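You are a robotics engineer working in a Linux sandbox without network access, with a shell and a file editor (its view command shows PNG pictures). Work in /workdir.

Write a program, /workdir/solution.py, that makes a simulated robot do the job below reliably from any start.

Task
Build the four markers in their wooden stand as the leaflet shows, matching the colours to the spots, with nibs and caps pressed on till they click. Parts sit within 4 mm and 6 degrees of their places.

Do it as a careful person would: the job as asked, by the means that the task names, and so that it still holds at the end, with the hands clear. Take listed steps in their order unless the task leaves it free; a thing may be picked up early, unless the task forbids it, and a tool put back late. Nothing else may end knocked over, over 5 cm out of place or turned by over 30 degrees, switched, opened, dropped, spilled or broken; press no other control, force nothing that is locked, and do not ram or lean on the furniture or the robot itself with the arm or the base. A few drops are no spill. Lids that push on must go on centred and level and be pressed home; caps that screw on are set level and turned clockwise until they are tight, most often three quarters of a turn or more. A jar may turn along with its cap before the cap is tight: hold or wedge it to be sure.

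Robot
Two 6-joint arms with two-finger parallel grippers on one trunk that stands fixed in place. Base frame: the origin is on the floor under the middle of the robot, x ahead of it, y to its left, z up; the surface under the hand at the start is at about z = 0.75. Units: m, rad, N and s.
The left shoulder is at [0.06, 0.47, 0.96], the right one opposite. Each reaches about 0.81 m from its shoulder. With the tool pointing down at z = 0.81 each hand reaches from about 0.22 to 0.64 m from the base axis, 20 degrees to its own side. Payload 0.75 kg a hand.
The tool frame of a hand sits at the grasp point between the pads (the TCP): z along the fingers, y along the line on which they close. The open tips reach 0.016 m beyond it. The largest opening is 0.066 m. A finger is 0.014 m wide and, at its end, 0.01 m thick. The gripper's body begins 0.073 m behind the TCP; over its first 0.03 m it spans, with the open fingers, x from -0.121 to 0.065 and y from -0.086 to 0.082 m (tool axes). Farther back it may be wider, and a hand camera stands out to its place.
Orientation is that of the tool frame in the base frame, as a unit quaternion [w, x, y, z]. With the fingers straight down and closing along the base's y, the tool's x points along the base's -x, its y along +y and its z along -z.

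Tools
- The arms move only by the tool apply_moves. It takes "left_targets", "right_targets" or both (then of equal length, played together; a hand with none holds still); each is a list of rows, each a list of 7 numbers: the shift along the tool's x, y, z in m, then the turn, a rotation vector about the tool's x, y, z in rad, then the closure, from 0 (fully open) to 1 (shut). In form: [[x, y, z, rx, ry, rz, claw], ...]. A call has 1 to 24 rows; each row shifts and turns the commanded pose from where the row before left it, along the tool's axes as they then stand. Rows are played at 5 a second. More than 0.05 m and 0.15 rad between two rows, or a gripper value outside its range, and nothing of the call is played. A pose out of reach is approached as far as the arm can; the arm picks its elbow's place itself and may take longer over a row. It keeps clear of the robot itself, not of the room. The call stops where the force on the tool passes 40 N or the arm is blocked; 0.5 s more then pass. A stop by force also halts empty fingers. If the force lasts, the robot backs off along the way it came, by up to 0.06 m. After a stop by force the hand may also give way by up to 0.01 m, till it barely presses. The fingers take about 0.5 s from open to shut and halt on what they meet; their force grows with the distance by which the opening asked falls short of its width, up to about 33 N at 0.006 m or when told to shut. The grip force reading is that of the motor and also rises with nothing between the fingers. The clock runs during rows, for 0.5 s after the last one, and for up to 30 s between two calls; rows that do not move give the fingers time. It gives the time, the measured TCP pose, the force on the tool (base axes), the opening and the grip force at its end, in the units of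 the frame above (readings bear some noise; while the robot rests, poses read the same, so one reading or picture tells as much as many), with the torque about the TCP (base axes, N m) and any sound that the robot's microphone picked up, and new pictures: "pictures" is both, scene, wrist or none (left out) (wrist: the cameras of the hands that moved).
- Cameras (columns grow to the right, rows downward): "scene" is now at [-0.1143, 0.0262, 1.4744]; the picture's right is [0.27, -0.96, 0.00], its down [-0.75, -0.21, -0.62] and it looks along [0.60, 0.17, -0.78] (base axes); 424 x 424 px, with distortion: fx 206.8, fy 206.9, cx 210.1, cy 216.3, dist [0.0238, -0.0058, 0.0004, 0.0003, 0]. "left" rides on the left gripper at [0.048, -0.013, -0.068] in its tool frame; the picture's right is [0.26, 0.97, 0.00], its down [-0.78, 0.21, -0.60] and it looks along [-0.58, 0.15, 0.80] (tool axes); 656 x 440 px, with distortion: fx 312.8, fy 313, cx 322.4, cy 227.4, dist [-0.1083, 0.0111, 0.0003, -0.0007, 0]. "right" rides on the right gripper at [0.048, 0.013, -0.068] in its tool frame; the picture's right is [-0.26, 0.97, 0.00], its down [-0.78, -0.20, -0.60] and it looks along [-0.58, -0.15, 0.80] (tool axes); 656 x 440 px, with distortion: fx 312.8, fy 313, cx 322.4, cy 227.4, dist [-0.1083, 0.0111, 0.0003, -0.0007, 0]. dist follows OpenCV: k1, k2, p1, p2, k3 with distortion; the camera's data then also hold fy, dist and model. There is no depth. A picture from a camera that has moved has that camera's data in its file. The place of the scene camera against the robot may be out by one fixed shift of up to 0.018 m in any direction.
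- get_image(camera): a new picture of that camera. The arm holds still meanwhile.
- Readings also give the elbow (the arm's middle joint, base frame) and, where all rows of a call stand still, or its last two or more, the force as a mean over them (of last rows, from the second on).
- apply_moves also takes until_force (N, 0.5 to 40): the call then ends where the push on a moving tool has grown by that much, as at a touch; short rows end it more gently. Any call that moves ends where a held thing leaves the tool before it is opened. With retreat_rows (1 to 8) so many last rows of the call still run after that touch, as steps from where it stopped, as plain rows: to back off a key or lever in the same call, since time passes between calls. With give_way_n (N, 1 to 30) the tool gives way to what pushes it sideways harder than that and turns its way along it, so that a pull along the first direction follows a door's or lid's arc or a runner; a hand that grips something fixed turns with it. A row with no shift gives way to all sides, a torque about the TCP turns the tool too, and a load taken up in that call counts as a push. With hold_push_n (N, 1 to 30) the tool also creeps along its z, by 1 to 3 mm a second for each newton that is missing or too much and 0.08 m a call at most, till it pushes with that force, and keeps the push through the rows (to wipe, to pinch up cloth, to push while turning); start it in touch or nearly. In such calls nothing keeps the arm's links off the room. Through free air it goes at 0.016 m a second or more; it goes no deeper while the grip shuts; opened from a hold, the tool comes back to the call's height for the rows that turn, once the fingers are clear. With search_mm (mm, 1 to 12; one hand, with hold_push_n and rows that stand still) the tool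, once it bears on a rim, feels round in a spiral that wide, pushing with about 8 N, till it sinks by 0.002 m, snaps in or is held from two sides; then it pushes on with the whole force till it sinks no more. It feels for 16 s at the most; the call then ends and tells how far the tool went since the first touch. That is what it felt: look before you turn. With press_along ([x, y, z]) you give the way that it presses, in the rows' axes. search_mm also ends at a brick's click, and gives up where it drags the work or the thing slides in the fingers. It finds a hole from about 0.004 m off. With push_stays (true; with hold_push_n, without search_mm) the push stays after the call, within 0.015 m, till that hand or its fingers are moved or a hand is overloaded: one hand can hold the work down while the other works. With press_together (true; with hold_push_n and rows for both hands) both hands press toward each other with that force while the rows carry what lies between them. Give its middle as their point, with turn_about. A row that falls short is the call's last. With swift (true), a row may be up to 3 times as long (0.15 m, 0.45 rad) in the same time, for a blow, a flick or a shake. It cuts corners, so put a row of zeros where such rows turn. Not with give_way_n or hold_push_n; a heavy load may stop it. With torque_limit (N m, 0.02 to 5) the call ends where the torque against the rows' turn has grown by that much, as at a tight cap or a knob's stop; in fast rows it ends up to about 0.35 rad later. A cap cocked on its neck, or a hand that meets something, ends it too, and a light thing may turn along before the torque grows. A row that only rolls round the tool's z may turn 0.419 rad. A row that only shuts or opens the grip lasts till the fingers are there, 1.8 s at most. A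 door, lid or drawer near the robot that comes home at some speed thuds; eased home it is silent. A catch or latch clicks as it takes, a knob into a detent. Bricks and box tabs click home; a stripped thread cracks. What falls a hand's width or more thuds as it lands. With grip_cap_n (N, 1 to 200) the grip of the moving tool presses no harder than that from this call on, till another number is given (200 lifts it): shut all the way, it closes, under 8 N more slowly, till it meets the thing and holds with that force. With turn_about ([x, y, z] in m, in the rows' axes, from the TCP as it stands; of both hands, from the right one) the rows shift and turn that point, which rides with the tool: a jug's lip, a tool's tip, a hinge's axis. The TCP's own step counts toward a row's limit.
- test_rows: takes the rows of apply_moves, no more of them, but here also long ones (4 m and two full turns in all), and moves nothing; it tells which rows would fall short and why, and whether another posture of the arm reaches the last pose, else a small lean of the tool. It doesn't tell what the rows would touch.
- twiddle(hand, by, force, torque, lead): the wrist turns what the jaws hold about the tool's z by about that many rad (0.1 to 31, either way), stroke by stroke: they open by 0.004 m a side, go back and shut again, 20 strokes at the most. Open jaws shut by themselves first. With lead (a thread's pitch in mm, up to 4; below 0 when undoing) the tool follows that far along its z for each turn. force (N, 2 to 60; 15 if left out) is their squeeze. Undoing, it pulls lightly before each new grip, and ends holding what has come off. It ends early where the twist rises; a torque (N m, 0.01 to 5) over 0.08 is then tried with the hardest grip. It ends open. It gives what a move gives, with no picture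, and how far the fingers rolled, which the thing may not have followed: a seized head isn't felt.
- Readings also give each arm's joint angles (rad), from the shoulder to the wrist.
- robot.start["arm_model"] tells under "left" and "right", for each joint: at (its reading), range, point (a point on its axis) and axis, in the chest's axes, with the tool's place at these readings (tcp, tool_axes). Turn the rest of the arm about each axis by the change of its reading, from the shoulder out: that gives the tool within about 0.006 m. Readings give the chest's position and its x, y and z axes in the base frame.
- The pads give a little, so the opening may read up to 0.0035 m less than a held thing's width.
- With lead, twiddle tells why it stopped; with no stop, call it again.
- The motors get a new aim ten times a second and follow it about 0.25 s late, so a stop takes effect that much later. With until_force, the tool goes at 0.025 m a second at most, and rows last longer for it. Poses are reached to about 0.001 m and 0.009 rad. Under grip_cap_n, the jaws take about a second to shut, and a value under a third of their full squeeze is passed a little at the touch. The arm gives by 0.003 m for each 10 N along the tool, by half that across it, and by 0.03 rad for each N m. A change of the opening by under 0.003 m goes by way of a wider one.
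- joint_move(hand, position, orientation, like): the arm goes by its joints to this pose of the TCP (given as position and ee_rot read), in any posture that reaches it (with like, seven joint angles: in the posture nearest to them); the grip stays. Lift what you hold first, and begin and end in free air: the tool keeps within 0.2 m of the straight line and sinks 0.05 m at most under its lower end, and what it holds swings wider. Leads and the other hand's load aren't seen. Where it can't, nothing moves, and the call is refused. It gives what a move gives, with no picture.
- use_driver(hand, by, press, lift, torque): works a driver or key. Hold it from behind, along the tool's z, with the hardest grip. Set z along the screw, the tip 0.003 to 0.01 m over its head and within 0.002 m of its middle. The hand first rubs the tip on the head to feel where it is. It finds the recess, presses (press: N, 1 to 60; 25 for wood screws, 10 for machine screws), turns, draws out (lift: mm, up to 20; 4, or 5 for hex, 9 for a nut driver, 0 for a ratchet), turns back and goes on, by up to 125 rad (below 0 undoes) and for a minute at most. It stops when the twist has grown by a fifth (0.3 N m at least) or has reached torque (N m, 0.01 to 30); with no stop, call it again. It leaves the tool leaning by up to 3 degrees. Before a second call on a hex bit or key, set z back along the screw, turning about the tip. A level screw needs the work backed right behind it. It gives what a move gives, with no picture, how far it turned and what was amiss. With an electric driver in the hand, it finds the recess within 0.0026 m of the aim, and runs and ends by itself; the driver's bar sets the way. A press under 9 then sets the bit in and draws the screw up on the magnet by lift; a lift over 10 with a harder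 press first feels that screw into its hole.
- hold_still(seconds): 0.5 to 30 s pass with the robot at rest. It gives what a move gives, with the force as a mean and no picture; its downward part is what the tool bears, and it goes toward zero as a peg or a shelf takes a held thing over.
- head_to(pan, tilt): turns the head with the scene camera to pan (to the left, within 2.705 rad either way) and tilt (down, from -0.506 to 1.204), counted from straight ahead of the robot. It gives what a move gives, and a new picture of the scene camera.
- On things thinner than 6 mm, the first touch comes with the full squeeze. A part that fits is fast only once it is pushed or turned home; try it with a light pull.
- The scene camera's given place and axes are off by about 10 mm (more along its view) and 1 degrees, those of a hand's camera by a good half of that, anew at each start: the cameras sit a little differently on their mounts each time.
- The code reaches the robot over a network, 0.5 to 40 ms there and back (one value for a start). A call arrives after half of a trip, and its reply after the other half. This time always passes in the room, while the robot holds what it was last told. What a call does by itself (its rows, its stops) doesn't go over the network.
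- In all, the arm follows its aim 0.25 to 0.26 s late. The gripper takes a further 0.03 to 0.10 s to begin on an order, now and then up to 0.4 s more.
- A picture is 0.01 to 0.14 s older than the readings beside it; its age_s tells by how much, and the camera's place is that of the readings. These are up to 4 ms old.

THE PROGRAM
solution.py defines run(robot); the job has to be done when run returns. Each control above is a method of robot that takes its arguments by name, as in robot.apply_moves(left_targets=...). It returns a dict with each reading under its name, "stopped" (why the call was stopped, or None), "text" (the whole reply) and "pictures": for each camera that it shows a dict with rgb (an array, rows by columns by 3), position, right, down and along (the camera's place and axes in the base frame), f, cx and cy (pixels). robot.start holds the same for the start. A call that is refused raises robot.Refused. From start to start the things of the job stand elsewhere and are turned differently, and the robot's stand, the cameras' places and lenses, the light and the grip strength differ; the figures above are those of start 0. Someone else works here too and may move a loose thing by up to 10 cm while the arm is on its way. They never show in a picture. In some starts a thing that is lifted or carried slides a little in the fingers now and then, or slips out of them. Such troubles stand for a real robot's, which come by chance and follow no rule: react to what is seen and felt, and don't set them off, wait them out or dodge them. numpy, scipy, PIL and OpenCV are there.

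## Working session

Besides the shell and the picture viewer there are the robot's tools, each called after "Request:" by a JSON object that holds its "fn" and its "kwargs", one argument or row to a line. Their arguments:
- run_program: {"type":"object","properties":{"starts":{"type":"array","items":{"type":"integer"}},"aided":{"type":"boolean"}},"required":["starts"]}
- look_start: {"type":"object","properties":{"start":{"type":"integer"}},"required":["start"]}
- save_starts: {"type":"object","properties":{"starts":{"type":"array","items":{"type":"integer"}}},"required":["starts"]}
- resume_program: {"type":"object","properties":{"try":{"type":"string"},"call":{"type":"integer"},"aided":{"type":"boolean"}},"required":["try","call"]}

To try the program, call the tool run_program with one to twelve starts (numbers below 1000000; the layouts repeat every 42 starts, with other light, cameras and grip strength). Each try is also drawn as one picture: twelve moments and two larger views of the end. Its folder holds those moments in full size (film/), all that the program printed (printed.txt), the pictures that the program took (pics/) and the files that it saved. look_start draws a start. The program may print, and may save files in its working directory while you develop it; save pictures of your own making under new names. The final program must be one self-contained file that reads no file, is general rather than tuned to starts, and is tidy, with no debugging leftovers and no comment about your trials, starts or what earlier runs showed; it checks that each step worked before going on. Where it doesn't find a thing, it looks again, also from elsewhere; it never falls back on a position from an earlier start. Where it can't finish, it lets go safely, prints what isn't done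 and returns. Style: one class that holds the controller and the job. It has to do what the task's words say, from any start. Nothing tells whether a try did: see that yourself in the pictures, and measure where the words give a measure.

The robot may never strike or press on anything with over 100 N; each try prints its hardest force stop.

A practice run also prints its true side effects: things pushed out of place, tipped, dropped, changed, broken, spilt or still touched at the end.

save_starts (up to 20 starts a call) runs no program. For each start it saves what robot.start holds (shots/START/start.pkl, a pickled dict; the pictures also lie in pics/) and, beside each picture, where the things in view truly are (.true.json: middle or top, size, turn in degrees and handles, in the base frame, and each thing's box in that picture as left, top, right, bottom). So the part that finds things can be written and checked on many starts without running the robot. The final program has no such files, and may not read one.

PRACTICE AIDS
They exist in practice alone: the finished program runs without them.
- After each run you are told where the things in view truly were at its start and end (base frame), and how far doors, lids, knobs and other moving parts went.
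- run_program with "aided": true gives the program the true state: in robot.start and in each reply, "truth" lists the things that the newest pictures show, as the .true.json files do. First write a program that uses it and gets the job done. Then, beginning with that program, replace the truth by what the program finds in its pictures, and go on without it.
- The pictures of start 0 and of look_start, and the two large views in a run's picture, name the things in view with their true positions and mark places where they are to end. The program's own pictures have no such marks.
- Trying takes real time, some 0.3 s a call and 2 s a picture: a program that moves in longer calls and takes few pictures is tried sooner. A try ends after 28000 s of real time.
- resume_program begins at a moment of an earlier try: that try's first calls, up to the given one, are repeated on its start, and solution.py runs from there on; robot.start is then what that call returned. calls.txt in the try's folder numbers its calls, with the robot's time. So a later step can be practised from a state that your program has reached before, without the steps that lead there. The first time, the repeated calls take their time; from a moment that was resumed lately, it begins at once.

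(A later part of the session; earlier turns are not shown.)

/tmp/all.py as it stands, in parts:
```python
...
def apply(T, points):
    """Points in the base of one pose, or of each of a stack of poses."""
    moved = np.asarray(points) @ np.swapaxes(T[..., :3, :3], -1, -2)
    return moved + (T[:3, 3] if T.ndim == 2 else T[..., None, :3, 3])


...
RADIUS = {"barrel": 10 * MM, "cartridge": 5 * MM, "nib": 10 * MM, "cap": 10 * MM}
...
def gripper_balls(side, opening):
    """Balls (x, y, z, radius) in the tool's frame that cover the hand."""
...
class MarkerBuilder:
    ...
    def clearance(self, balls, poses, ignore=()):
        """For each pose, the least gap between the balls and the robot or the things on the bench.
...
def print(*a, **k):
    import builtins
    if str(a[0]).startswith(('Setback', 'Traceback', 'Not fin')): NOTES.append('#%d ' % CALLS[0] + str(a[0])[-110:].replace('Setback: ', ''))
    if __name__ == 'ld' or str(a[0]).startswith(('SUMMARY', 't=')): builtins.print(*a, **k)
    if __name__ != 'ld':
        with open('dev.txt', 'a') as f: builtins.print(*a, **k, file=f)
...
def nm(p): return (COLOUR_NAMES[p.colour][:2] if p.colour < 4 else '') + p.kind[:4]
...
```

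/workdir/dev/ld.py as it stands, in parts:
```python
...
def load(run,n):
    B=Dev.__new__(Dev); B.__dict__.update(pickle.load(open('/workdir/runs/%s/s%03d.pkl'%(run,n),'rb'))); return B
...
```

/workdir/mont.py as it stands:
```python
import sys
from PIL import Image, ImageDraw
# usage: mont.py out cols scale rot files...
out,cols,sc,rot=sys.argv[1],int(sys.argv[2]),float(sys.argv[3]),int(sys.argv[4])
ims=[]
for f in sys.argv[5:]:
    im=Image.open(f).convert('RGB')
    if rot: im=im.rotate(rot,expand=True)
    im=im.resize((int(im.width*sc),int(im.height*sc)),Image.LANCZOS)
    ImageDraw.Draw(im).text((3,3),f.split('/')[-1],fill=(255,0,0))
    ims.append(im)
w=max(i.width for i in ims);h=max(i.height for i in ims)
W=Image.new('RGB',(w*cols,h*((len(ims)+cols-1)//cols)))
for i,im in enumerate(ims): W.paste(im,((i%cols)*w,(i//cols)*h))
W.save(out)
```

```bash
cd /workdir/runs; head -45 056_start5162/dev.txt | cut -c1-200; echo ......; grep -n "#3[2-6][0-9]" 056_start5037/dev.txt | cut -c1-220; cat ../dev/rp.py
```

```text
 #7 look r jump[14.1 2.0 -5.6] RY S? n12 miss []  
 #10 look r jump[-0.3 -0.2 -0.7] RY S? n12 miss []  
 #15 look r jump[-0.3 -0.7 1.0] RY S? n12 miss []  
 #20 look l jump[-10.2 -7.7 14.6] R? SY n0 miss []  stan e[2.8 4.3 -0.0] z0 t0
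 #24 look l jump[2.5 -1.9 -2.4] R? SY n0 miss []  stan e[3.1 -14.9 0.0] z0 t0
 #28 look l jump[-0.8 -0.8 0.8] R? SY n0 miss []  stan e[2.8 -15.4 0.0] z0 t0
 #31 look l jump[-0.5 0.3 -0.7] R? SY n0 miss []  stan e[2.8 -15.2 0.0] z0 t0
 #34 look l jump[-0.7 -1.2 0.2] R? SY n0 miss []  stan e[2.1 -15.8 0.0] z0 t0
 #37 look l jump[-0.7 -0.9 1.1] R? SY n0 miss []  stan e[1.7 -16.4 0.0] z0 t0
 #41 look l jump[-0.8 -0.3 -0.2] R? SY n0 miss []  stan e[0.8 -16.3 0.0] z0 t0
Setback: the two cameras do not agree on the rack
 #49 look r jump[14.4 1.2 -5.9] RY S? n12 miss []  
 #52 look r jump[-1.2 -0.3 -0.7] RY S? n12 miss []  
 #57 look r jump[0.6 -0.7 1.2] RY S? n12 miss []  
 #62 look l jump[-9.8 -7.8 14.4] R? SY n0 miss []  stan e[3.2 4.8 -0.0] z0 t0
 #66 look l jump[1.9 -2.2 -0.9] R? SY n0 miss []  stan e[3.0 -14.7 0.0] z0 t0
 #70 look l jump[-0.9 -0.9 0.4] R? SY n0 miss []  stan e[2.5 -15.3 0.0] z0 t0
 #73 look l jump[0.4 1.6 -0.8] R? SY n0 miss []  stan e[3.6 -13.9 0.0] z0 t0
 #76 look l jump[-0.1 -0.9 0.4] R? SY n0 miss []  stan e[3.2 -14.3 0.0] z0 t0
 #79 look l jump[-0.4 -0.6 0.5] R? SY n0 miss []  stan e[3.0 -14.8 -0.0] z0 t0
 #83 look l jump[-0.1 0.4 -0.6] R? SY n0 miss []  stan e[2.3 -14.3 -0.0] z0 t0
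Setback: the two cameras do not agree on the rack
 #91 look r jump[14.2 1.0 -5.8] RY S? n12 miss []  
 #94 look r jump[-0.7 0.1 -0.2] RY S? n12 miss []  
 #99 look r jump[0.7 -0.6 1.0] RY S? n12 miss []  
 #104 look l jump[-9.9 -7.8 14.7] R? SY n0 miss []  stan e[2.3 3.3 -0.0] z0 t0
 #108 look l jump[1.5 -1.9 -1.9] R? SY n0 miss []  stan e[2.7 -14.9 0.0] z0 t0
 #112 look l jump[-1.6 -1.3 -0.2] R? SY n0 miss []  stan e[1.8 -16.0 0.0] z0 t0
 #115 look l jump[0.3 0.9 -0.5] R? SY n0 miss []  stan e[2.6 -15.2 0.0] z0 t0
 #118 look l jump[-0.8 -1.9 1.9] R? SY n0 miss []  stan e[1.9 -15.8 0.0] z0 t0
 #121 look l jump[-0.8 -0.6 0.3] R? SY n0 miss []  stan e[1.7 -16.2 -0.0] z0 t0
 #125 look l jump[-0.3 -0.0 0.0] R? SY n0 miss []  stan e[1.0 -15.8 -0.0] z0 t0
Setback: the two cameras do not agree on the rack
 #133 look r jump[14.5 1.5 -5.8] RY S? n12 miss []  
 #136 look r jump[-3.1 0.7 -0.7] RY S? n12 miss []  
 #141 look r jump[1.1 -0.1 1.0] RY S? n12 miss []  
 #146 look l jump[-10.3 -8.2 15.4] R? SY n0 miss []  stan e[2.3 4.6 -0.0] z0 t0
 #150 look l jump[2.3 -1.1 -2.5] R? SY n0 miss []  stan e[3.2 -14.5 0.0] z0 t0
 #154 look l jump[-0.2 -0.4 -0.1] R? SY n0 miss []  stan e[3.5 -15.1 0.0] z0 t0
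 #157 look l jump[0.1 1.8 -1.3] R? SY n0 miss []  stan e[4.7 -13.5 0.0] z0 t0
 #160 look l jump[-1.1 -2.2 1.5] R? SY n0 miss []  stan e[4.1 -14.3 0.0] z0 t0
 #163 look l jump[-0.6 -0.6 0.2] R? SY n0 miss []  stan e[3.8 -14.9 0.0] z0 t0
 #167 look l jump[-0.6 0.3 -1.2] R? SY n0 miss []  stan e[3.3 -14.4 -0.0] z0 t0
Setback: the two cameras do not agree on the rack
Not finished, as the kit could not be made out. Not in place: all.
......
119: #322 look l jump[-0.5 -0.1 -1.0] RY SY n3 miss ['pucart'] orcart e[2.5 -1.9 -0.4] z38 t0 sh0.85 stan e[3.2 -2.2 -0.2] z0 t0
120: #330 look l jump[-0.0 0.0 0.0] R? S? n1 miss [] orcart e[2.9 -3.5 1.0] z129 t1 sh0.79 stan e[3.2 -2.2 -0.2] z0 t0
121: #331 look r jump[0.3 -0.2 0.1] R? SY n7 miss [] orcart e[3.5 -3.7 0.6] z129 t1 sh0.86 stan e[3.0 -2.3 -0.2] z0 t0
122: #333 look l jump[-0.0 -0.1 -0.2] R? S? n1 miss [] orcart e[2.6 -3.4 0.8] z108 t1 sh0.8 stan e[3.0 -2.3 -0.2] z0 t0
123: #334 look r jump[0.2 -0.2 -0.3] R? SY n7 miss [] orcart e[3.0 -3.4 1.2] z108 t1 sh0.89 stan e[3.0 -2.3 -0.2] z0 t0
124: #336 look r jump[-0.3 -0.1 0.2] R? SY n7 miss [] orcart e[3.2 -2.8 1.4] z99 t0 sh0.89 stan e[3.0 -2.3 -0.2] z0 t0
125:  LOWER #336 est miss [0.9 -0.6]
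126: #337 steer miss[0.3 -0.3 -0.4] rot[0.2 -0.1 0.1] F[2.3, -2.9, 4.1] [0.5 -0.4 71.6]
127: #338 steer miss[-0.1 0.1 -0.9] rot[0.1 0.0 -0.0] F[3.0, -3.6, 4.2] [-0.1 0.0 59.1]
128: #339 steer miss[-1.2 -0.0 -1.5] rot[-0.0 0.0 0.1] F[2.8, -3.1, 3.9] [-1.3 0.1 46.5]
129: #340 steer miss[-1.0 0.0 -1.3] rot[0.0 -0.0 0.0] F[2.0, -2.6, 4.2] [-1.0 0.0 34.7]
130: #341 steer miss[-0.5 -0.6 -1.1] rot[0.0 0.0 0.1] F[0.4, -1.7, 3.8] [-0.6 -0.6 22.9]
131: #342 steer miss[-0.2 -0.9 -1.5] rot[0.1 -0.1 0.1] F[2.5, -2.8, 5.3] [-0.1 -0.8 16.5]
132: #347 look r jump[0.1 -0.1 -0.3] R? SY n6 miss [] orcart e[3.6 -2.1 -0.0] z16 t0 shNone stan e[2.3 -2.1 -0.2] z0 t0
133:MOVE #347 pucart right tilt 25 h 73 drop 0 hole None merit 0.59 t=516
134: #352 look r jump[0.4 0.0 0.1] RY SY n4 miss ['pucart'] pucart ? sh0.03 stan e[2.6 -2.5 -0.2] z0 t0
136:REGROUP #352
137:SEARCH #355 pucart
138: #358 look r jump[-0.9 1.3 -0.3] RY SY n4 miss [] pucart e[127.7 -37.1 22.0] z-17 t90 shNone stan e[2.7 -2.6 -0.2] z0 t0
139: #362 look r jump[-0.4 -0.0 -0.9] RY S? n5 miss [] pucart e[127.7 -37.2 22.1] z-17 t90 shNone stan e[2.6 -2.6 -0.2] z0 t0
140: #366 look r jump[-0.2 0.2 -0.4] RY SY n9 miss [] pucart e[127.7 -37.2 22.1] z-17 t90 shNone stan e[2.7 -2.6 -0.2] z0 t0
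225:SUMMARY ['#352 the purple cartridge is not where it was', '#433 the purple cartridge was not found', '#516 the purple cartridge was not found', '#599 the purple cartridge was not found', '#682 the purple cartridge wa
# rp.py run from to [overlay calls]: replays a run (CODE=run uses its own code)
from ld import *
run,n0,n1=sys.argv[1],int(sys.argv[2]),int(sys.argv[3]); want=[int(a) for a in sys.argv[4:]]
F=Fake(run,n0,n1)
if n0: B=load(run,n0); B.robot=Proxy(F,n0); B.setbacks=Setback,F.Refused
else: B=Dev(Proxy(F))
B.saving=False; B.overlay=lambda n:n in want; B.verbose=int(os.environ.get('V',1))
try:
    if not n0: B.take_stock()
    B.build()
except End: pass
```

```bash
cd /workdir/runs; sed -n 60,119p 056_start5037/dev.txt | grep -v steer | cut -c1-170; cd ../dev; python rp.py 056_start5162 0 41 7 20 31 34 37 41 >/dev/null; cd ..; python mont.py /tmp/m.jpg 3 0.45 0 /tmp/o007.jpg /tmp/o020.jpg /tmp/o031.jpg /tmp/o034.jpg /tmp/o037.jpg /tmp/o041.jpg
```

```text
 #187 look r jump[-0.0 0.0 0.2] R? SY n3 miss [] pubarr e[4.3 -1.9 1.7] z35 t1 sh0.35 stan e[3.0 -1.1 -0.1] z0 t0
 #190 look r jump[-0.1 0.0 -0.1] R? SY n3 miss [] pubarr e[4.3 -1.1 2.2] z37 t1 sh0.45 stan e[3.0 -1.1 -0.1] z0 t0
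  LOWER #190 est miss [-0.2 2.1]
 #200 look r jump[-0.4 -0.0 -0.3] R? SY n5 miss [] pubarr e[4.5 -1.0 -0.1] z8 t0 sh0.68 stan e[3.7 -1.9 -0.1] z0 t0
MOVE #200 grcart left tilt 55 h 87 drop 18 hole 2 merit 0.89 t=294
 #208 look l jump[-0.1 -0.9 1.4] RY SY n5 miss [] grcart e[3.5 -1.3 -0.0] z5 t0 sh0.88 stan e[3.6 -1.7 -0.1] z0 t0
 #210 look l jump[-0.0 0.1 -0.4] RY SY n7 miss [] grcart e[3.5 -1.3 -0.0] z5 t0 sh0.86 stan e[3.7 -1.5 -0.2] z0 t0
 #215 look l jump[-0.2 -0.3 0.4] RY SY n5 miss [] grcart e[2.8 -1.0 0.0] z38 t1 sh0.78 stan e[3.7 -1.5 -0.2] z0 t0
 #223 look l jump[-0.0 -0.0 0.0] R? S? n1 miss [] grcart e[3.2 -1.2 0.9] z113 t0 sh0.77 stan e[3.7 -1.6 -0.2] z0 t0
 #224 look r jump[0.9 -0.7 0.0] R? SY n5 miss [] grcart e[3.7 -1.5 0.4] z113 t0 sh0.89 stan e[3.7 -1.6 -0.2] z0 t0
 #226 look l jump[-0.1 -0.0 -0.5] R? S? n1 miss [] grcart e[3.7 -1.9 0.1] z107 t0 sh0.77 stan e[3.7 -1.6 -0.2] z0 t0
 #227 look r jump[-0.0 0.1 0.7] R? SY n5 miss [] grcart e[4.1 -2.0 0.1] z107 t0 sh0.9 stan e[3.6 -1.6 -0.2] z0 t0
 #229 look r jump[-0.3 -0.1 -0.5] R? SY n5 miss [] grcart e[3.6 -2.6 0.8] z100 t0 sh0.9 stan e[3.6 -1.6 -0.2] z0 t0
  LOWER #229 est miss [-0.1 -0.0]
 #240 look r jump[-0.0 0.0 0.1] R? SY n5 miss [] grcart e[3.8 -2.6 0.0] z16 t0 sh0.77 stan e[3.7 -1.9 -0.2] z0 t0
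MOVE #240 blcart right tilt 60 h 74 drop 28 hole 3 merit 0.59 t=357
 #245 look r jump[0.3 0.7 1.4] RY SY n10 miss [] blcart e[2.4 -1.8 0.0] z5 t0 sh0.81 stan e[3.2 -2.1 -0.1] z0 t0
 #247 look r jump[-0.8 0.2 -0.9] RY SY n12 miss ['grbarr'] blcart e[2.5 -1.7 0.0] z5 t0 sh0.78 stan e[3.2 -2.0 -0.1] z0 t0
 #252 look r jump[0.4 0.1 1.1] RY SY n9 miss ['pucart'] blcart e[2.7 -1.8 1.1] z35 t1 sh0.83 stan e[3.2 -2.0 -0.1] z0 t0
   #254 None ['heard: thud']
 #259 look r jump[-0.0 -0.0 0.0] R? S? n1 miss [] blcart e[2.6 -3.0 0.5] z129 t1 sh0.71 stan e[3.2 -2.0 -0.1] z0 t0
 #260 look l jump[-0.5 -1.0 -0.5] RY SY n14 miss [] blcart e[3.7 -2.8 -0.2] z129 t1 sh0.9 stan e[3.2 -2.1 -0.1] z0 t0
 #262 look r jump[0.0 -0.0 -0.0] R? S? n1 miss [] blcart e[3.2 -3.1 0.9] z107 t0 sh0.67 stan e[3.1 -2.1 -0.1] z0 t0
 #263 look l jump[0.5 0.9 -0.3] RY SY n14 miss [] blcart e[3.2 -3.1 0.2] z107 t0 sh0.9 stan e[3.2 -2.1 -0.1] z0 t0
 #265 look l jump[0.1 -0.1 0.8] RY SY n14 miss [] blcart e[2.9 -2.6 -0.6] z101 t0 sh0.89 stan e[3.2 -2.1 -0.1] z0 t0
  LOWER #265 est miss [-0.2 -0.4]
 #275 look l jump[-0.4 0.1 -0.7] RY SY n13 miss [] blcart e[3.4 -1.8 0.0] z16 t0 sh0.78 stan e[3.3 -1.6 -0.1] z0 t0
MOVE #275 orcart right tilt 25 h 73 drop 0 hole None merit 0.59 t=411
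 #281 look r jump[0.2 0.0 0.0] RY SY n4 miss ['pucart'] orcart e[2.4 -2.0 0.1] z5 t0 sh0.86 stan e[3.3 -1.8 -0.2] z0 t0
 #283 look r jump[-0.2 -0.1 -0.4] RY SY n3 miss ['pucart'] orcart e[2.4 -2.0 0.1] z5 t0 sh0.86 stan e[3.3 -1.8 -0.2] z0 t0
 #288 look r jump[-0.3 0.6 0.0] RY SY n5 miss ['pucart'] orcart e[2.0 -1.9 0.2] z36 t0 sh0.76 stan e[3.3 -2.0 -0.2] z0 t0
 #295 look r jump[0.2 -0.1 0.0] RY SY n6 miss [] orcart e[2.3 -2.4 -0.4] z132 t1 sh0.84 stan e[3.3 -2.0 -0.2] z0 t0
 #296 look l jump[0.3 0.0 -0.1] RY SY n9 miss ['pucart'] orcart e[2.7 -2.2 -0.4] z132 t1 sh0.85 stan e[3.2 -2.1 -0.2] z0 t0
 #298 look r jump[-0.1 0.1 0.1] RY SY n3 miss [] orcart e[2.4 -1.6 0.0] z37 t0 sh0.78 stan e[3.3 -2.2 -0.2] z0 t0
 #299 look l jump[0.1 0.3 -0.6] RY SY n8 miss ['pucart'] orcart e[2.2 -1.8 0.3] z37 t0 sh0.83 stan e[3.2 -2.2 -0.2] z0 t0
 #301 look l jump[-0.5 -0.7 0.4] RY SY n8 miss ['pucart'] orcart e[2.7 -1.9 -4.2] z27 t0 sh0.79 stan e[3.2 -2.2 -0.2] z0 t0
  LOWER #301 est miss [-1.3 -0.1]
 #308 look l jump[0.4 0.0 -0.0] RY SY n9 miss ['pucart'] orcart e[2.4 -2.3 0.2] z5 t0 sh0.88 stan e[3.3 -2.5 -0.2] z0 t0
MOVE #308 orcart left tilt 55 h 87 drop 18 hole 0 merit 0.90 t=460
 #315 look l jump[-0.3 0.0 -0.9] RY SY n2 miss ['pucart'] orcart e[2.1 -1.7 0.2] z5 t0 sh0.89 stan e[3.2 -2.4 -0.2] z0 t0
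 #317 look l jump[0.2 -0.2 1.3] RY SY n4 miss ['pucart'] orcart e[2.1 -1.7 0.1] z5 t0 sh0.88 stan e[3.2 -2.3 -0.1] z0 t0
 #322 look l jump[-0.5 -0.1 -1.0] RY SY n3 miss ['pucart'] orcart e[2.5 -1.9 -0.4] z38 t0 sh0.85 stan e[3.2 -2.2 -0.2] z0 t0
```

View /tmp/m.jpg

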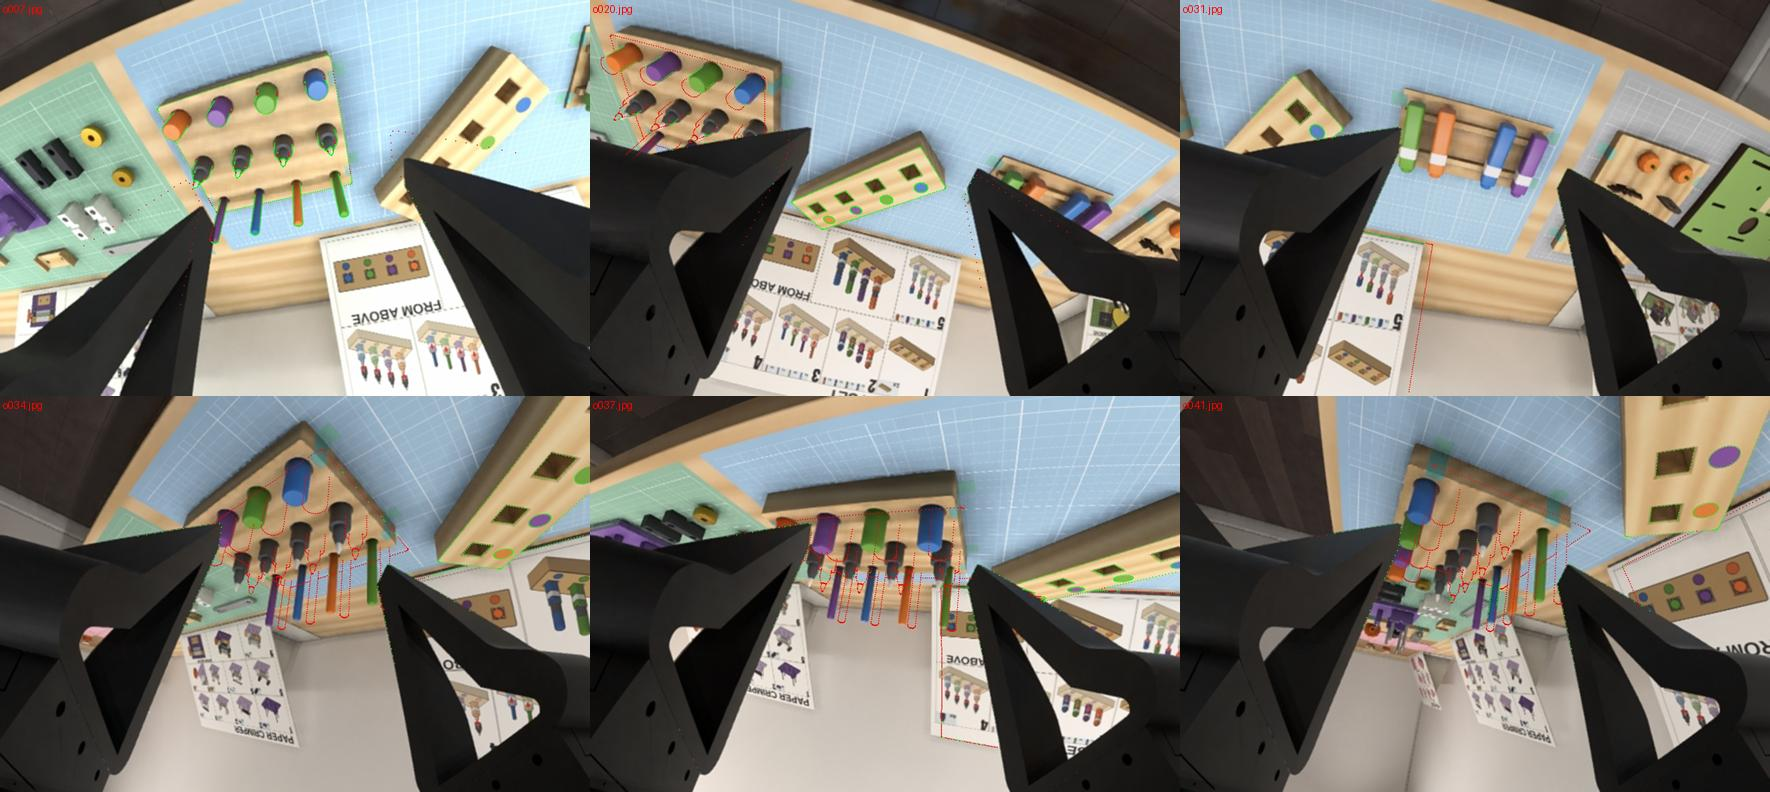

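```bash
cd /workdir/dev; V=2 python rp.py 056_start5037 240 262 245 247 252 259 260 | cut -c1-170; cd ..; python mont.py /tmp/m.jpg 2 0.62 0 /tmp/o245.jpg /tmp/o247.jpg /tmp/o252.jpg /tmp/o260.jpg
```

```text
MOVE #240 blcart right tilt 60 h 74 drop 28 hole 3 merit 0.59 t=0
 #244 steer miss[-0.1 0.6 -0.0] rot[0.1 -0.2 0.0] F[2.3, 1.5, 4.0] 
 #245 look r jump[0.3 0.7 1.4] RY SY n10 miss [] blcart e[2.4 -1.8 0.0] z5 t0 sh0.81 stan e[3.2 -2.1 -0.1] z0 t0
 #246 steer miss[-1.7 0.3 -2.1] rot[-0.2 -0.2 0.3] F[-7.3, -1.3, 4.5] 
 #247 look r jump[-0.8 0.2 -0.9] RY SY n12 miss ['grbarr'] blcart e[2.5 -1.7 0.0] z5 t0 sh0.78 stan e[3.2 -2.0 -0.1] z0 t0
 #248 steer miss[1.1 -0.2 2.1] rot[-0.0 -0.1 -0.3] F[-13.0, -3.7, 4.4] 
 #251 steer miss[0.4 -0.3 -0.0] rot[-0.1 0.2 0.1] F[15.5, 5.0, -7.9] 
 #252 look r jump[0.4 0.1 1.1] RY SY n9 miss ['pucart'] blcart e[2.7 -1.8 1.1] z35 t1 sh0.83 stan e[3.2 -2.0 -0.1] z0 t0
 #253 steer miss[0.9 -1.5 -0.6] rot[0.1 0.3 0.0] F[-0.2, -0.4, -6.2] 
   #254 None ['heard: thud']
 #256 steer miss[-2.2 2.6 0.1] rot[-0.5 0.0 -0.1] F[4.4, 3.3, 5.3] 
 #259 look r jump[-0.0 -0.0 0.0] R? S? n1 miss [] blcart e[2.6 -3.0 0.5] z129 t1 sh0.71 stan e[3.2 -2.0 -0.1] z0 t0
 #260 look l jump[-0.5 -1.0 -0.5] RY SY n14 miss [] blcart e[3.7 -2.8 -0.2] z129 t1 sh0.9 stan e[3.2 -2.1 -0.1] z0 t0
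 #261 steer miss[0.1 -0.6 -0.0] rot[0.1 -0.1 -0.1] F[3.3, 5.1, 5.3] 
 #262 look r jump[0.0 -0.0 -0.0] R? S? n1 miss [] blcart e[3.2 -3.1 0.9] z107 t0 sh0.67 stan e[3.1 -2.1 -0.1] z0 t0
```

View /tmp/m.jpg

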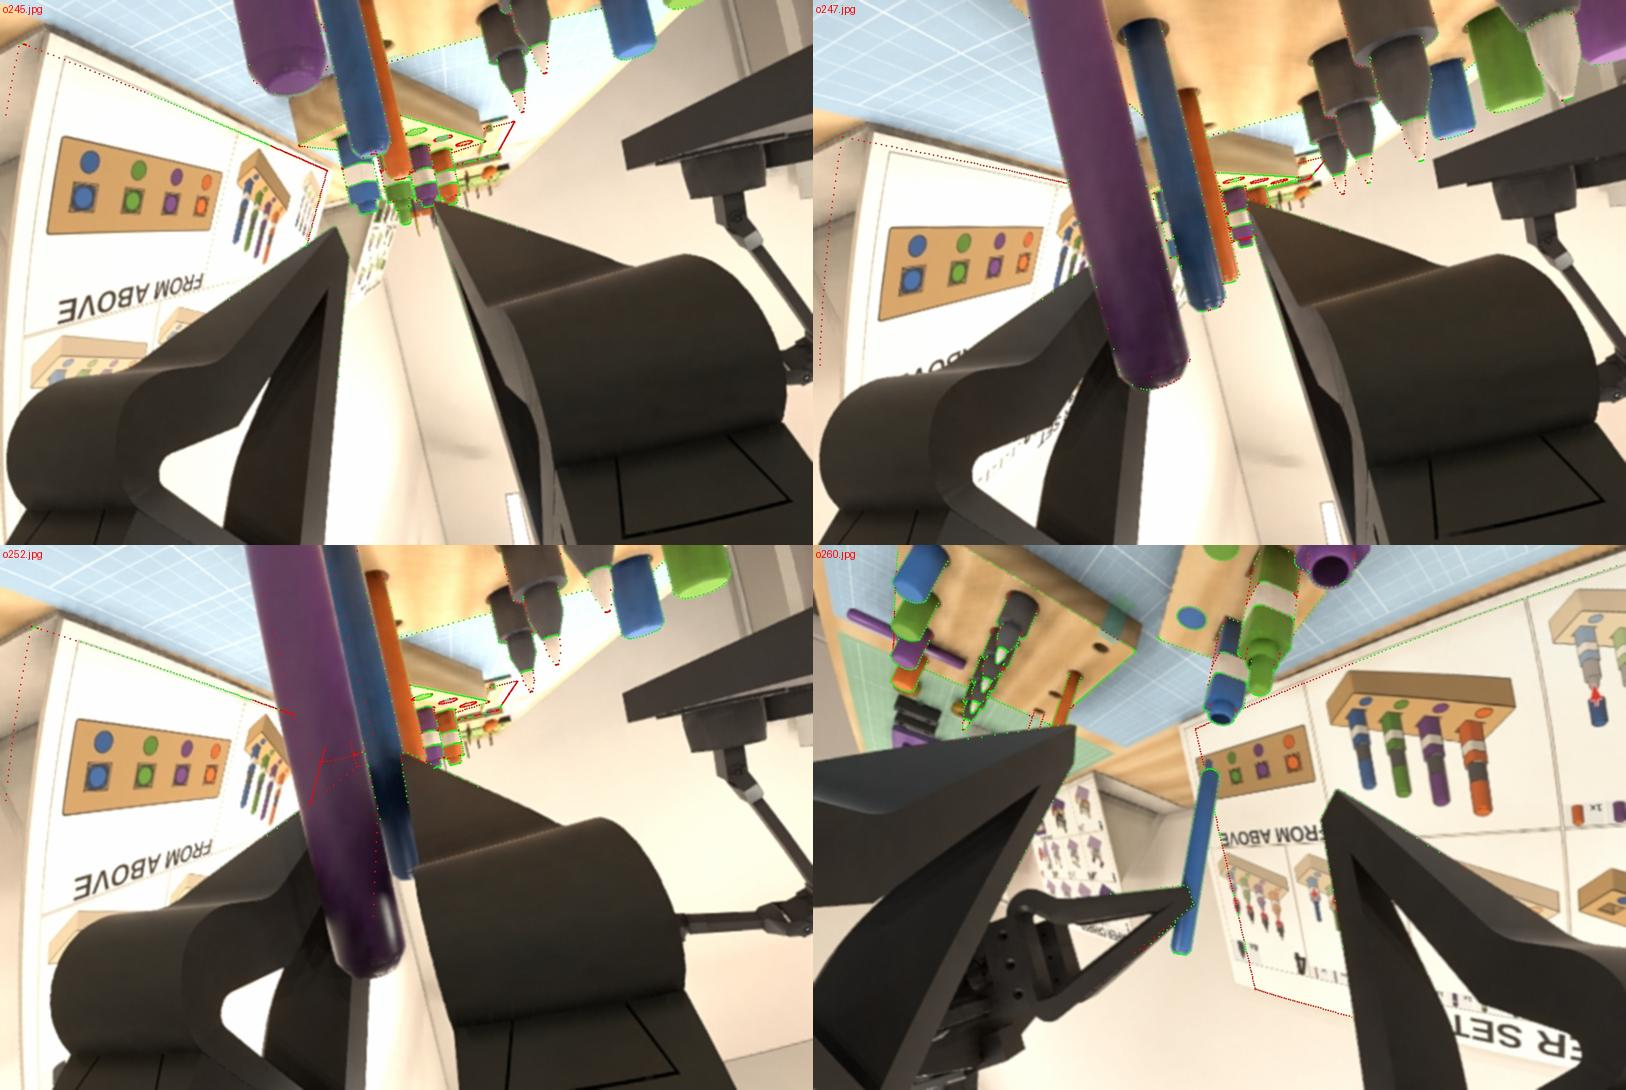

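```bash
cd /workdir/dev; cat > /tmp/c5.py <<'E'
import sys; sys.path.insert(0,'/workdir/dev')
from ld import *
B=load('056_start5037',240); p=B.job; T=p.part.T@p.grip
for o in (p.opening,0.018,0.014,0.010): print(o,B.clearance(gripper_balls('right',round(o,3)),T,[p.part])*1000)
pu=[q for q in B.parts if nm(q)=='pucart'][0]
print(apply(inv(T),apply(pu.T,[[0,0,z] for z in (0.06,.07,.08,.094)]))*1000)
# all plans in all dev runs: clearance of closed fingers
import collections
for run in sorted(glob.glob('/workdir/runs/05[26]_*')):
    out=[]
    for f in sorted(glob.glob(run+'/s*.pkl')):
        try: B=load(os.path.basename(run),int(os.path.basename(f)[1:-4]))
        except Exception as e: continue
        p=getattr(B,'job',None)
        if p is None or p.part.parent in B.arms or p.part.hole is not None or p.part.lost: continue
        w=2*RADIUS[p.part.kind]
        c=[B.clearance(gripper_balls(p.arm.side,round(o,3)),T,[p.part])*1000 for T in (p.part.T@p.grip,p.end) for o in (p.opening if T is not p.end else w+.008,w)]
        if c[1]<min(c[0]-.5,6) or c[3]<min(c[2]-.5,6): out.append('%s %s'%(nm(p.part),np.array(c)))
    print(run[-10:],out)
E
python /tmp/c5.py
```

```text
0.026000000000000002 12.507838398688534
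0.018 8.605552897179553
0.014 6.605555093299171
0.01 4.605557289418678
[[32.1 -0.0 -27.3]
 [23.5 -0.1 -32.3]
 [14.8 -0.1 -37.3]
 [2.7 -0.1 -44.3]]
_start1201 ['nib [7.4 7.4 6.9 2.9]', 'nib [7.9 7.9 7.2 3.2]', 'nib [7.9 7.9 7.2 3.2]', 'nib [7.8 7.8 7.2 3.2]', 'grcap [9.3 9.3 7.2 3.9]', 'blcap [8.7 9.3 7.2 3.9]', 'pucap [9.2 9.3 7.2 3.9]', 'orcap [9.3 9.3 7.0 3.7]']
_start5018 ['blbarr [5.9 6.0 8.3 4.4]', 'pubarr [6.1 6.2 8.2 4.2]', 'nib [7.9 7.9 7.2 3.2]', 'nib [8.6 8.6 7.1 3.8]', 'nib [7.9 7.9 7.2 3.2]', 'nib [7.8 7.8 7.2 3.2]', 'blcap [9.7 9.8 7.7 4.3]', 'grcap [9.8 9.8 7.4 4.2]', 'orcap [10.6 10.6 8.2 4.5]', 'pucap [9.7 9.7 7.6 4.2]']
2_start503 ['nib [7.4 6.4 6.9 2.9]', 'nib [7.4 7.4 6.9 2.9]', 'nib [7.4 7.4 6.9 2.9]', 'nib [7.9 7.9 7.2 3.2]', 'pucap [9.4 9.4 7.3 3.9]', 'grcap [9.3 9.3 7.3 3.9]', 'blcap [9.3 9.3 7.1 3.8]', 'orcap [9.3 9.3 7.2 3.8]']
_start5031 ['grbarr [5.1 5.1 6.7 4.0]', 'nib [7.5 7.5 6.9 2.9]', 'nib [7.5 7.5 6.9 2.9]', 'nib [7.5 6.4 6.9 2.9]', 'nib [8.1 0.4 6.9 2.9]', 'nib [7.7 -0.2 6.9 2.9]', 'nib [7.4 6.5 6.9 2.9]', 'nib [7.9 7.9 7.2 3.2]', 'nib [7.4 7.4 6.9 2.9]', 'nib [4.3 4.5 7.0 3.2]', 'blcap [9.4 9.4 7.2 3.9]', 'grcap [9.3 9.3 7.2 3.8]', 'orcap [10.5 5.5 7.9 4.3]', 'pucap [9.3 9.3 7.2 3.8]']
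_start5050 ['orbarr [6.1 6.2 7.6 3.6]', 'nib [7.9 7.9 7.2 3.2]', 'nib [7.8 7.8 7.2 3.2]', 'nib [7.4 7.5 6.9 2.9]', 'nib [7.8 7.8 6.1 3.3]', 'orcap [9.3 9.3 7.2 3.8]', 'pucap [9.2 9.3 7.2 3.9]', 'blcap [9.3 9.4 7.2 3.9]', 'grcap [9.4 9.4 7.1 3.8]']
_start5063 ['nib [7.4 6.6 6.9 2.9]', 'nib [8.5 8.6 7.1 3.8]', 'nib [7.9 7.9 7.2 3.2]', 'nib [7.5 7.5 6.9 2.9]', 'pucap [9.3 9.3 7.4 3.9]', 'orcap [9.3 9.3 7.2 3.8]', 'blcap [10.7 10.7 7.8 4.4]', 'grcap [9.8 9.9 7.4 4.1]']
_start5113 ['pubarr [5.5 5.5 8.2 4.2]', 'nib [7.8 7.8 7.2 3.2]', 'nib [7.9 7.9 7.2 3.2]', 'nib [7.8 7.8 7.2 3.2]', 'nib [7.9 7.9 7.2 3.2]', 'blcap [9.4 9.4 7.1 3.9]', 'grcap [9.4 9.4 7.2 3.9]', 'pucap [10.6 10.6 8.2 4.3]', 'orcap [10.6 10.6 8.1 4.2]']
_start5160 ['nib [7.4 7.4 6.9 2.9]', 'nib [7.4 7.4 6.9 2.9]', 'nib [7.8 7.8 7.2 3.2]', 'nib [7.8 7.8 7.2 3.2]', 'blcap [9.3 9.3 7.1 3.8]', 'grcap [9.3 9.3 7.2 3.9]', 'pucap [9.3 9.4 7.0 3.6]', 'orcap [9.8 9.8 7.8 4.2]']
_start5028 ['orbarr [5.2 5.2 8.0 4.0]', 'nib [7.8 7.9 7.2 3.2]', 'nib [7.9 7.9 7.2 3.2]', 'nib [7.3 6.5 6.9 2.9]', 'nib [7.4 7.4 6.9 2.9]', 'orcap [9.3 9.3 7.2 3.8]', 'blcap [9.3 9.4 7.2 3.9]', 'pucap [9.3 9.3 7.2 3.9]', 'grcap [9.3 9.3 7.1 3.7]']
_start5037 ['blbarr [5.6 5.6 8.6 4.6]', 'blcart [12.5 4.6 9.2 9.2]']
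_start5062 ['orbarr [3.7 4.9 8.4 4.4]', 'grbarr [5.1 5.1 8.0 4.2]', 'nib [7.4 7.4 6.9 2.9]', 'nib [7.8 7.8 7.2 3.2]', 'nib [9.2 9.7 7.3 4.6]', 'nib [3.4 6.2 7.2 3.2]', 'blcap [9.3 9.3 7.3 3.9]', 'grcap [9.3 9.3 7.2 3.8]', 'pucap [9.7 9.8 7.5 4.3]', 'orcap [12.4 12.4 7.8 3.9]']
_start5098 ['nib [7.5 7.5 6.9 2.9]', 'nib [7.8 7.9 7.2 3.2]', 'nib [7.9 7.9 7.2 3.2]', 'nib [7.8 7.8 7.2 3.2]', 'blcap [9.4 9.4 7.2 3.9]', 'orcap [8.2 7.9 7.8 4.3]', 'grcap [9.3 9.4 7.1 3.8]', 'pucap [9.7 9.7 7.7 4.2]']
_start5113 ['pubarr [5.7 5.7 8.2 4.2]', 'nib [7.8 7.8 7.2 3.2]', 'nib [7.9 7.9 7.2 3.2]', 'nib [7.9 7.9 7.2 3.2]', 'nib [7.8 7.8 7.2 3.2]', 'blcap [9.3 9.4 7.2 3.8]', 'grcap [9.4 9.4 7.3 3.9]', 'orcap [9.8 7.8 7.7 4.2]', 'pucap [9.8 9.8 7.7 4.2]']
_start5162 []
```

```bash
cd /workdir/dev; cat dry.py; grep -n "MOVE\|Setback\|heard" ../runs/052_start5031/dev.txt | sed -n 9,40p | cut -c1-120
```

```text
# kinematic dry run of the whole build on true layouts: reports near-singular passes, range trouble, clearances
import plan1, ld
from plan1 import *
ld.joint_lag=lambda load,heading:np.zeros(6)
class Kin:
    class Refused(Exception): pass
    def __init__(s,B): s.B=B; s.q={a.side:a.q.copy() for a in B.arms}; s.w={a.side:.066 for a in B.arms}; s.notes=[]; s.n=0; s.rows=0; s.gap=1
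    def reply(s,heard=None):
        s.n+=1
        r=dict(stopped=None,text='',heard=heard)
        for k in s.q: r[k+'_joint angles']=np.insert(s.q[k]*JOINT_SIGNS[k],2,0); r[k+'_width']=s.w[k]
        return r
    def note(s,t):
        fr=[f.name for f in traceback.extract_stack() if f.filename=='/tmp/all.py' and f.name not in('play','steer','drive','build','move','swing')]
        t='%s:%s'%(t,'/'.join(fr))
        if t.split(' ')[0] not in [x.split(' ')[0] for x in s.notes[-1:]]: s.notes.append(t)
    def apply_moves(s,**k):
        (key,rows),=k.items(); side=key.split('_')[0]; B=s.B; arm=B.arms[side=='right']; q=s.q[side]; T=chain(side,q).T; b=9; q0=q; ps=[]
        for r in rows:
            assert norm(r[:3])<=.05 and norm(r[3:6])<=.15
            T=T@motion(r[:6]); n=joints_for(side,T,q); s.rows+=1; ps.append(T)
            if np.isnan(n).any() or (n<JOINT_RANGE[0]-1e-6).any() or (n>JOINT_RANGE[1]+1e-6).any(): s.note('RANGE %s'%np.round(n,2).tolist())
            if abs(n-q).max()>1e-4: b=min(b,abs(n[4]))
            q=n
        if b<.02: s.note('sing %.2f dq4 %.1f %s z%.2f-%.2f'%(b,q[3]-q0[3],nm(arm.held) if arm.held else 'empty',chain(side,q0).T[2,3],T[2,3]))
        s.q[side]=q; s.w[side]=(1-rows[-1][6])*.066 or 2*RADIUS[B.job.part.kind]
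        heard=None
        if arm.held and B.job.seat.hole is not None and arm.held.kind in PRESSED and B.lowering and (T@arm.held.base)[2,3]<seat_pose(B.job.seat)[2,3]: heard='snap'
        if not B.lowering:
            g=B.clearance(B.hand_balls(arm),np.array(ps),[B.job.part]).min() if not arm.held else B.clearance(gripper_balls(side,.02),np.array(ps)).min()
            ag=B.arms_gap(arm,[q],B.other(arm).q)
            if ag<.02: s.note('ARMS %.0f'%(ag*1000))
            if g<0:
                bad=0
                s.note('GAP %.0f %s>%s m%.2f'%(g*1000,nm(B.job.part),bad,B.job.merit))
        return s.reply(heard)
    def joint_move(s,hand,position,orientation,like):
        q=np.delete(like,2)*JOINT_SIGNS[hand]; a=s.q[hand]
        if a[4]*q[4]<0 and abs(a[3]-q[3])>.3 and min(abs(a[4]),abs(q[4]))>.05: s.note('cross')
        if (q<JOINT_RANGE[0]).any() or (q>JOINT_RANGE[1]).any(): s.note('JRANGE')
        s.q[hand]=q; return s.reply()
class Dry(MarkerBuilder):
    lowering=0
    def look(s,arm):
        for p in [s.stand]+s.parts: p.seen=True
    def move(s,plan): s.job=plan; s.moves+=1; s.out.append('%s%.0f%s%s'%(plan.arm.side[0],np.arccos(-plan.grip[2,2])/DEG,'>' if plan.seat.hole is None else '',':%.1f'%plan.merit if plan.merit<.3 else '')); super().move(plan)
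    def side_view(s,*a):
        v=super().side_view(*a)
        if v is None: s.robot.notes.append('NOVIEW '+nm(s.job.part))
        return v
    def lower(s,plan):
        s.lowering=1
        try: super().lower(plan)
        finally: s.lowering=0
if __name__=='__main__':
  for s in map(int,sys.argv[1:]):
    B=world(s); B.__class__=Dry; B.moves=0; B.out=[]; B.calibrated=True; B.stand.confirmed=B.stand.T; R=B.robot=Kin(B); B.setbacks=Setback,; t0=time.time()
    for a in B.arms: a.command=a.q
    B.job=Record(part=None,seat=Record(parent=None,hole=None))
    try: B.build(); B.withdraw()
    except Setback as e: R.notes.append(str(e))
    print(s,'moves',B.moves,' '.join(B.out),'%.0fs'%(time.time()-t0),R.notes,flush=True)
125:MOVE #369 pucart right tilt 25 h 87 drop 18 hole 1 merit 1.75 t=569
143:MOVE #410 orcart left tilt 35 h 87 drop 18 hole 0 merit 1.65 t=630
162:MOVE #454 nib left tilt 25 h 26 drop 0 hole 3 merit 1.69 t=691
165:Setback: the fingers did not close on the nib
167:MOVE #472 nib right tilt 25 h 26 drop 0 hole 2 merit 1.81 t=730
169:Setback: the nib is not where it was
175:MOVE #491 nib right tilt 25 h 26 drop 0 hole 3 merit 2.07 t=767
177:Setback: the nib is not where it was
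184:MOVE #513 nib right tilt 15 h 25 drop 0 hole 2 merit 1.94 t=808
195:   #538 None ['heard: snap']
198:MOVE #543 nib right tilt 25 h 26 drop 0 hole 3 merit 1.69 t=859
209:   #575 None ['heard: snap']
212:MOVE #580 nib left tilt 35 h 26 drop 0 hole 0 merit 1.67 t=918
224:   #616 None ['heard: snap']
227:MOVE #621 nib right tilt 25 h 26 drop 0 hole 1 merit 1.61 t=985
229:Setback: the nib is not where it was
239:Setback: no way to bring a nib to its place
250:MOVE #692 nib right tilt 115 h 15 drop 0 hole None merit -0.50 t=1082
263:MOVE #729 nib left tilt 75 h 21 drop 0 hole 1 merit 0.65 t=1136
276:   #768 None ['heard: snap']
279:MOVE #773 blcap right tilt 25 h 28 drop 0 hole 3 merit 1.83 t=1198
291:   #805 None ['heard: snap']
294:MOVE #810 grcap right tilt 25 h 28 drop 0 hole 2 merit 1.83 t=1251
307:   #845 None ['heard: snap']
310:MOVE #850 orcap right tilt 45 h 28 drop 0 hole 0 merit 1.64 t=1309
323:   #884 None ['heard: snap']
326:MOVE #889 pucap right tilt 25 h 28 drop 0 hole 1 merit 1.73 t=1367
340:   #929 None ['heard: snap']
```

```bash
cd /workdir/dev; (python dry.py $(seq 0 20) > /tmp/dryA0.txt 2>&1 &  python dry.py $(seq 21 41) > /tmp/dryA1.txt 2>&1; wait); cat /tmp/dryA0.txt /tmp/dryA1.txt | cut -c1-190
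```

```text
Traceback (most recent call last):
  File "/tmp/all.py", line 1013, in close_gently
    self.play(arm, [arm.command] * 2, grip_cap_n=5)
    ~~~~~~~~~^^^^^^^^^^^^^^^^^^^^^^^^^^^^^^^^^^^^^^
  File "/tmp/all.py", line 989, in play
    self.check(arm, poses[-1], self.robot.apply_moves(**{arm.side + "_targets": rows}, **options))
                               ~~~~~~~~~~~~~~~~~~~~~~^^^^^^^^^^^^^^^^^^^^^^^^^^^^^^^^^^^^^^^^^^^^
  File "/workdir/dev/dry.py", line 18, in apply_moves
    (key,rows),=k.items(); side=key.split('_')[0]; B=s.B; arm=B.arms[side=='right']; q=s.q[side]; T=chain(side,q).T; b=9; q0=q; ps=[]
    ^^^^^^^^^^^
ValueError: too many values to unpack (expected 1)

During handling of the above exception, another exception occurred:

Traceback (most recent call last):
  File "/workdir/dev/dry.py", line 60, in <module>
    try: B.build(); B.withdraw()
         ~~~~~~~^^
  File "/tmp/all.py", line 1675, in build
    self.move(plan)
    ~~~~~~~~~^^^^^^
  File "/workdir/dev/dry.py", line 46, in move
    def move(s,plan): s.job=plan; s.moves+=1; s.out.append('%s%.0f%s%s'%(plan.arm.side[0],np.arccos(-plan.grip[2,2])/DEG,'>' if plan.seat.hole is None else '',':%.1f'%plan.merit if plan.meri
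                                                                                                                                                                                              
  File "/tmp/all.py", line 1641, in move
    self.pick(plan)
    ~~~~~~~~~^^^^^^
  File "/tmp/all.py", line 1508, in pick
    self.close_gently(arm)
    ~~~~~~~~~~~~~~~~~^^^^^
  File "/tmp/all.py", line 1015, in close_gently
    self.play(arm, [arm.command] * 2, grip_cap_n=200)
    ~~~~~~~~~^^^^^^^^^^^^^^^^^^^^^^^^^^^^^^^^^^^^^^^^
  File "/tmp/all.py", line 989, in play
    self.check(arm, poses[-1], self.robot.apply_moves(**{arm.side + "_targets": rows}, **options))
                               ~~~~~~~~~~~~~~~~~~~~~~^^^^^^^^^^^^^^^^^^^^^^^^^^^^^^^^^^^^^^^^^^^^
  File "/workdir/dev/dry.py", line 18, in apply_moves
    (key,rows),=k.items(); side=key.split('_')[0]; B=s.B; arm=B.arms[side=='right']; q=s.q[side]; T=chain(side,q).T; b=9; q0=q; ps=[]
    ^^^^^^^^^^^
ValueError: too many values to unpack (expected 1)
Traceback (most recent call last):
  File "/tmp/all.py", line 1013, in close_gently
    self.play(arm, [arm.command] * 2, grip_cap_n=5)
    ~~~~~~~~~^^^^^^^^^^^^^^^^^^^^^^^^^^^^^^^^^^^^^^
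  File "/tmp/all.py", line 989, in play
    self.check(arm, poses[-1], self.robot.apply_moves(**{arm.side + "_targets": rows}, **options))
                               ~~~~~~~~~~~~~~~~~~~~~~^^^^^^^^^^^^^^^^^^^^^^^^^^^^^^^^^^^^^^^^^^^^
  File "/workdir/dev/dry.py", line 18, in apply_moves
    (key,rows),=k.items(); side=key.split('_')[0]; B=s.B; arm=B.arms[side=='right']; q=s.q[side]; T=chain(side,q).T; b=9; q0=q; ps=[]
    ^^^^^^^^^^^
ValueError: too many values to unpack (expected 1)

During handling of the above exception, another exception occurred:

Traceback (most recent call last):
  File "/workdir/dev/dry.py", line 60, in <module>
    try: B.build(); B.withdraw()
         ~~~~~~~^^
  File "/tmp/all.py", line 1675, in build
    self.move(plan)
    ~~~~~~~~~^^^^^^
  File "/workdir/dev/dry.py", line 46, in move
    def move(s,plan): s.job=plan; s.moves+=1; s.out.append('%s%.0f%s%s'%(plan.arm.side[0],np.arccos(-plan.grip[2,2])/DEG,'>' if plan.seat.hole is None else '',':%.1f'%plan.merit if plan.meri
                                                                                                                                                                                              
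  File "/tmp/all.py", line 1641, in move
    self.pick(plan)
    ~~~~~~~~~^^^^^^
  File "/tmp/all.py", line 1508, in pick
    self.close_gently(arm)
    ~~~~~~~~~~~~~~~~~^^^^^
  File "/tmp/all.py", line 1015, in close_gently
    self.play(arm, [arm.command] * 2, grip_cap_n=200)
    ~~~~~~~~~^^^^^^^^^^^^^^^^^^^^^^^^^^^^^^^^^^^^^^^^
  File "/tmp/all.py", line 989, in play
    self.check(arm, poses[-1], self.robot.apply_moves(**{arm.side + "_targets": rows}, **options))
                               ~~~~~~~~~~~~~~~~~~~~~~^^^^^^^^^^^^^^^^^^^^^^^^^^^^^^^^^^^^^^^^^^^^
  File "/workdir/dev/dry.py", line 18, in apply_moves
    (key,rows),=k.items(); side=key.split('_')[0]; B=s.B; arm=B.arms[side=='right']; q=s.q[side]; T=chain(side,q).T; b=9; q0=q; ps=[]
    ^^^^^^^^^^^
ValueError: too many values to unpack (expected 1)
```

```bash
cd /workdir/dev; sed -i 's/def apply_moves(s,\*\*k):/def apply_moves(s,grip_cap_n=None,**k):/' dry.py; cat > alldry.sh <<'E'
#!/bin/bash
cd /workdir/dev; export OMP_NUM_THREADS=1 OPENBLAS_NUM_THREADS=1
python dry.py $(seq 0 20) > /tmp/dry$1_0.txt 2>&1 &
sleep 2; python dry.py $(seq 21 41) > /tmp/dry$1_1.txt 2>&1; wait; cat /tmp/dry$1_0.txt /tmp/dry$1_1.txt > /tmp/dry$1.txt
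E
chmod +x alldry.sh; ./alldry.sh A; tail -42 /tmp/dryA.txt | cut -c1-200
```

```text
Still running in the background as job /tmp/bash_jobs.1000/00734f11a1b7 (pid 7293).
```

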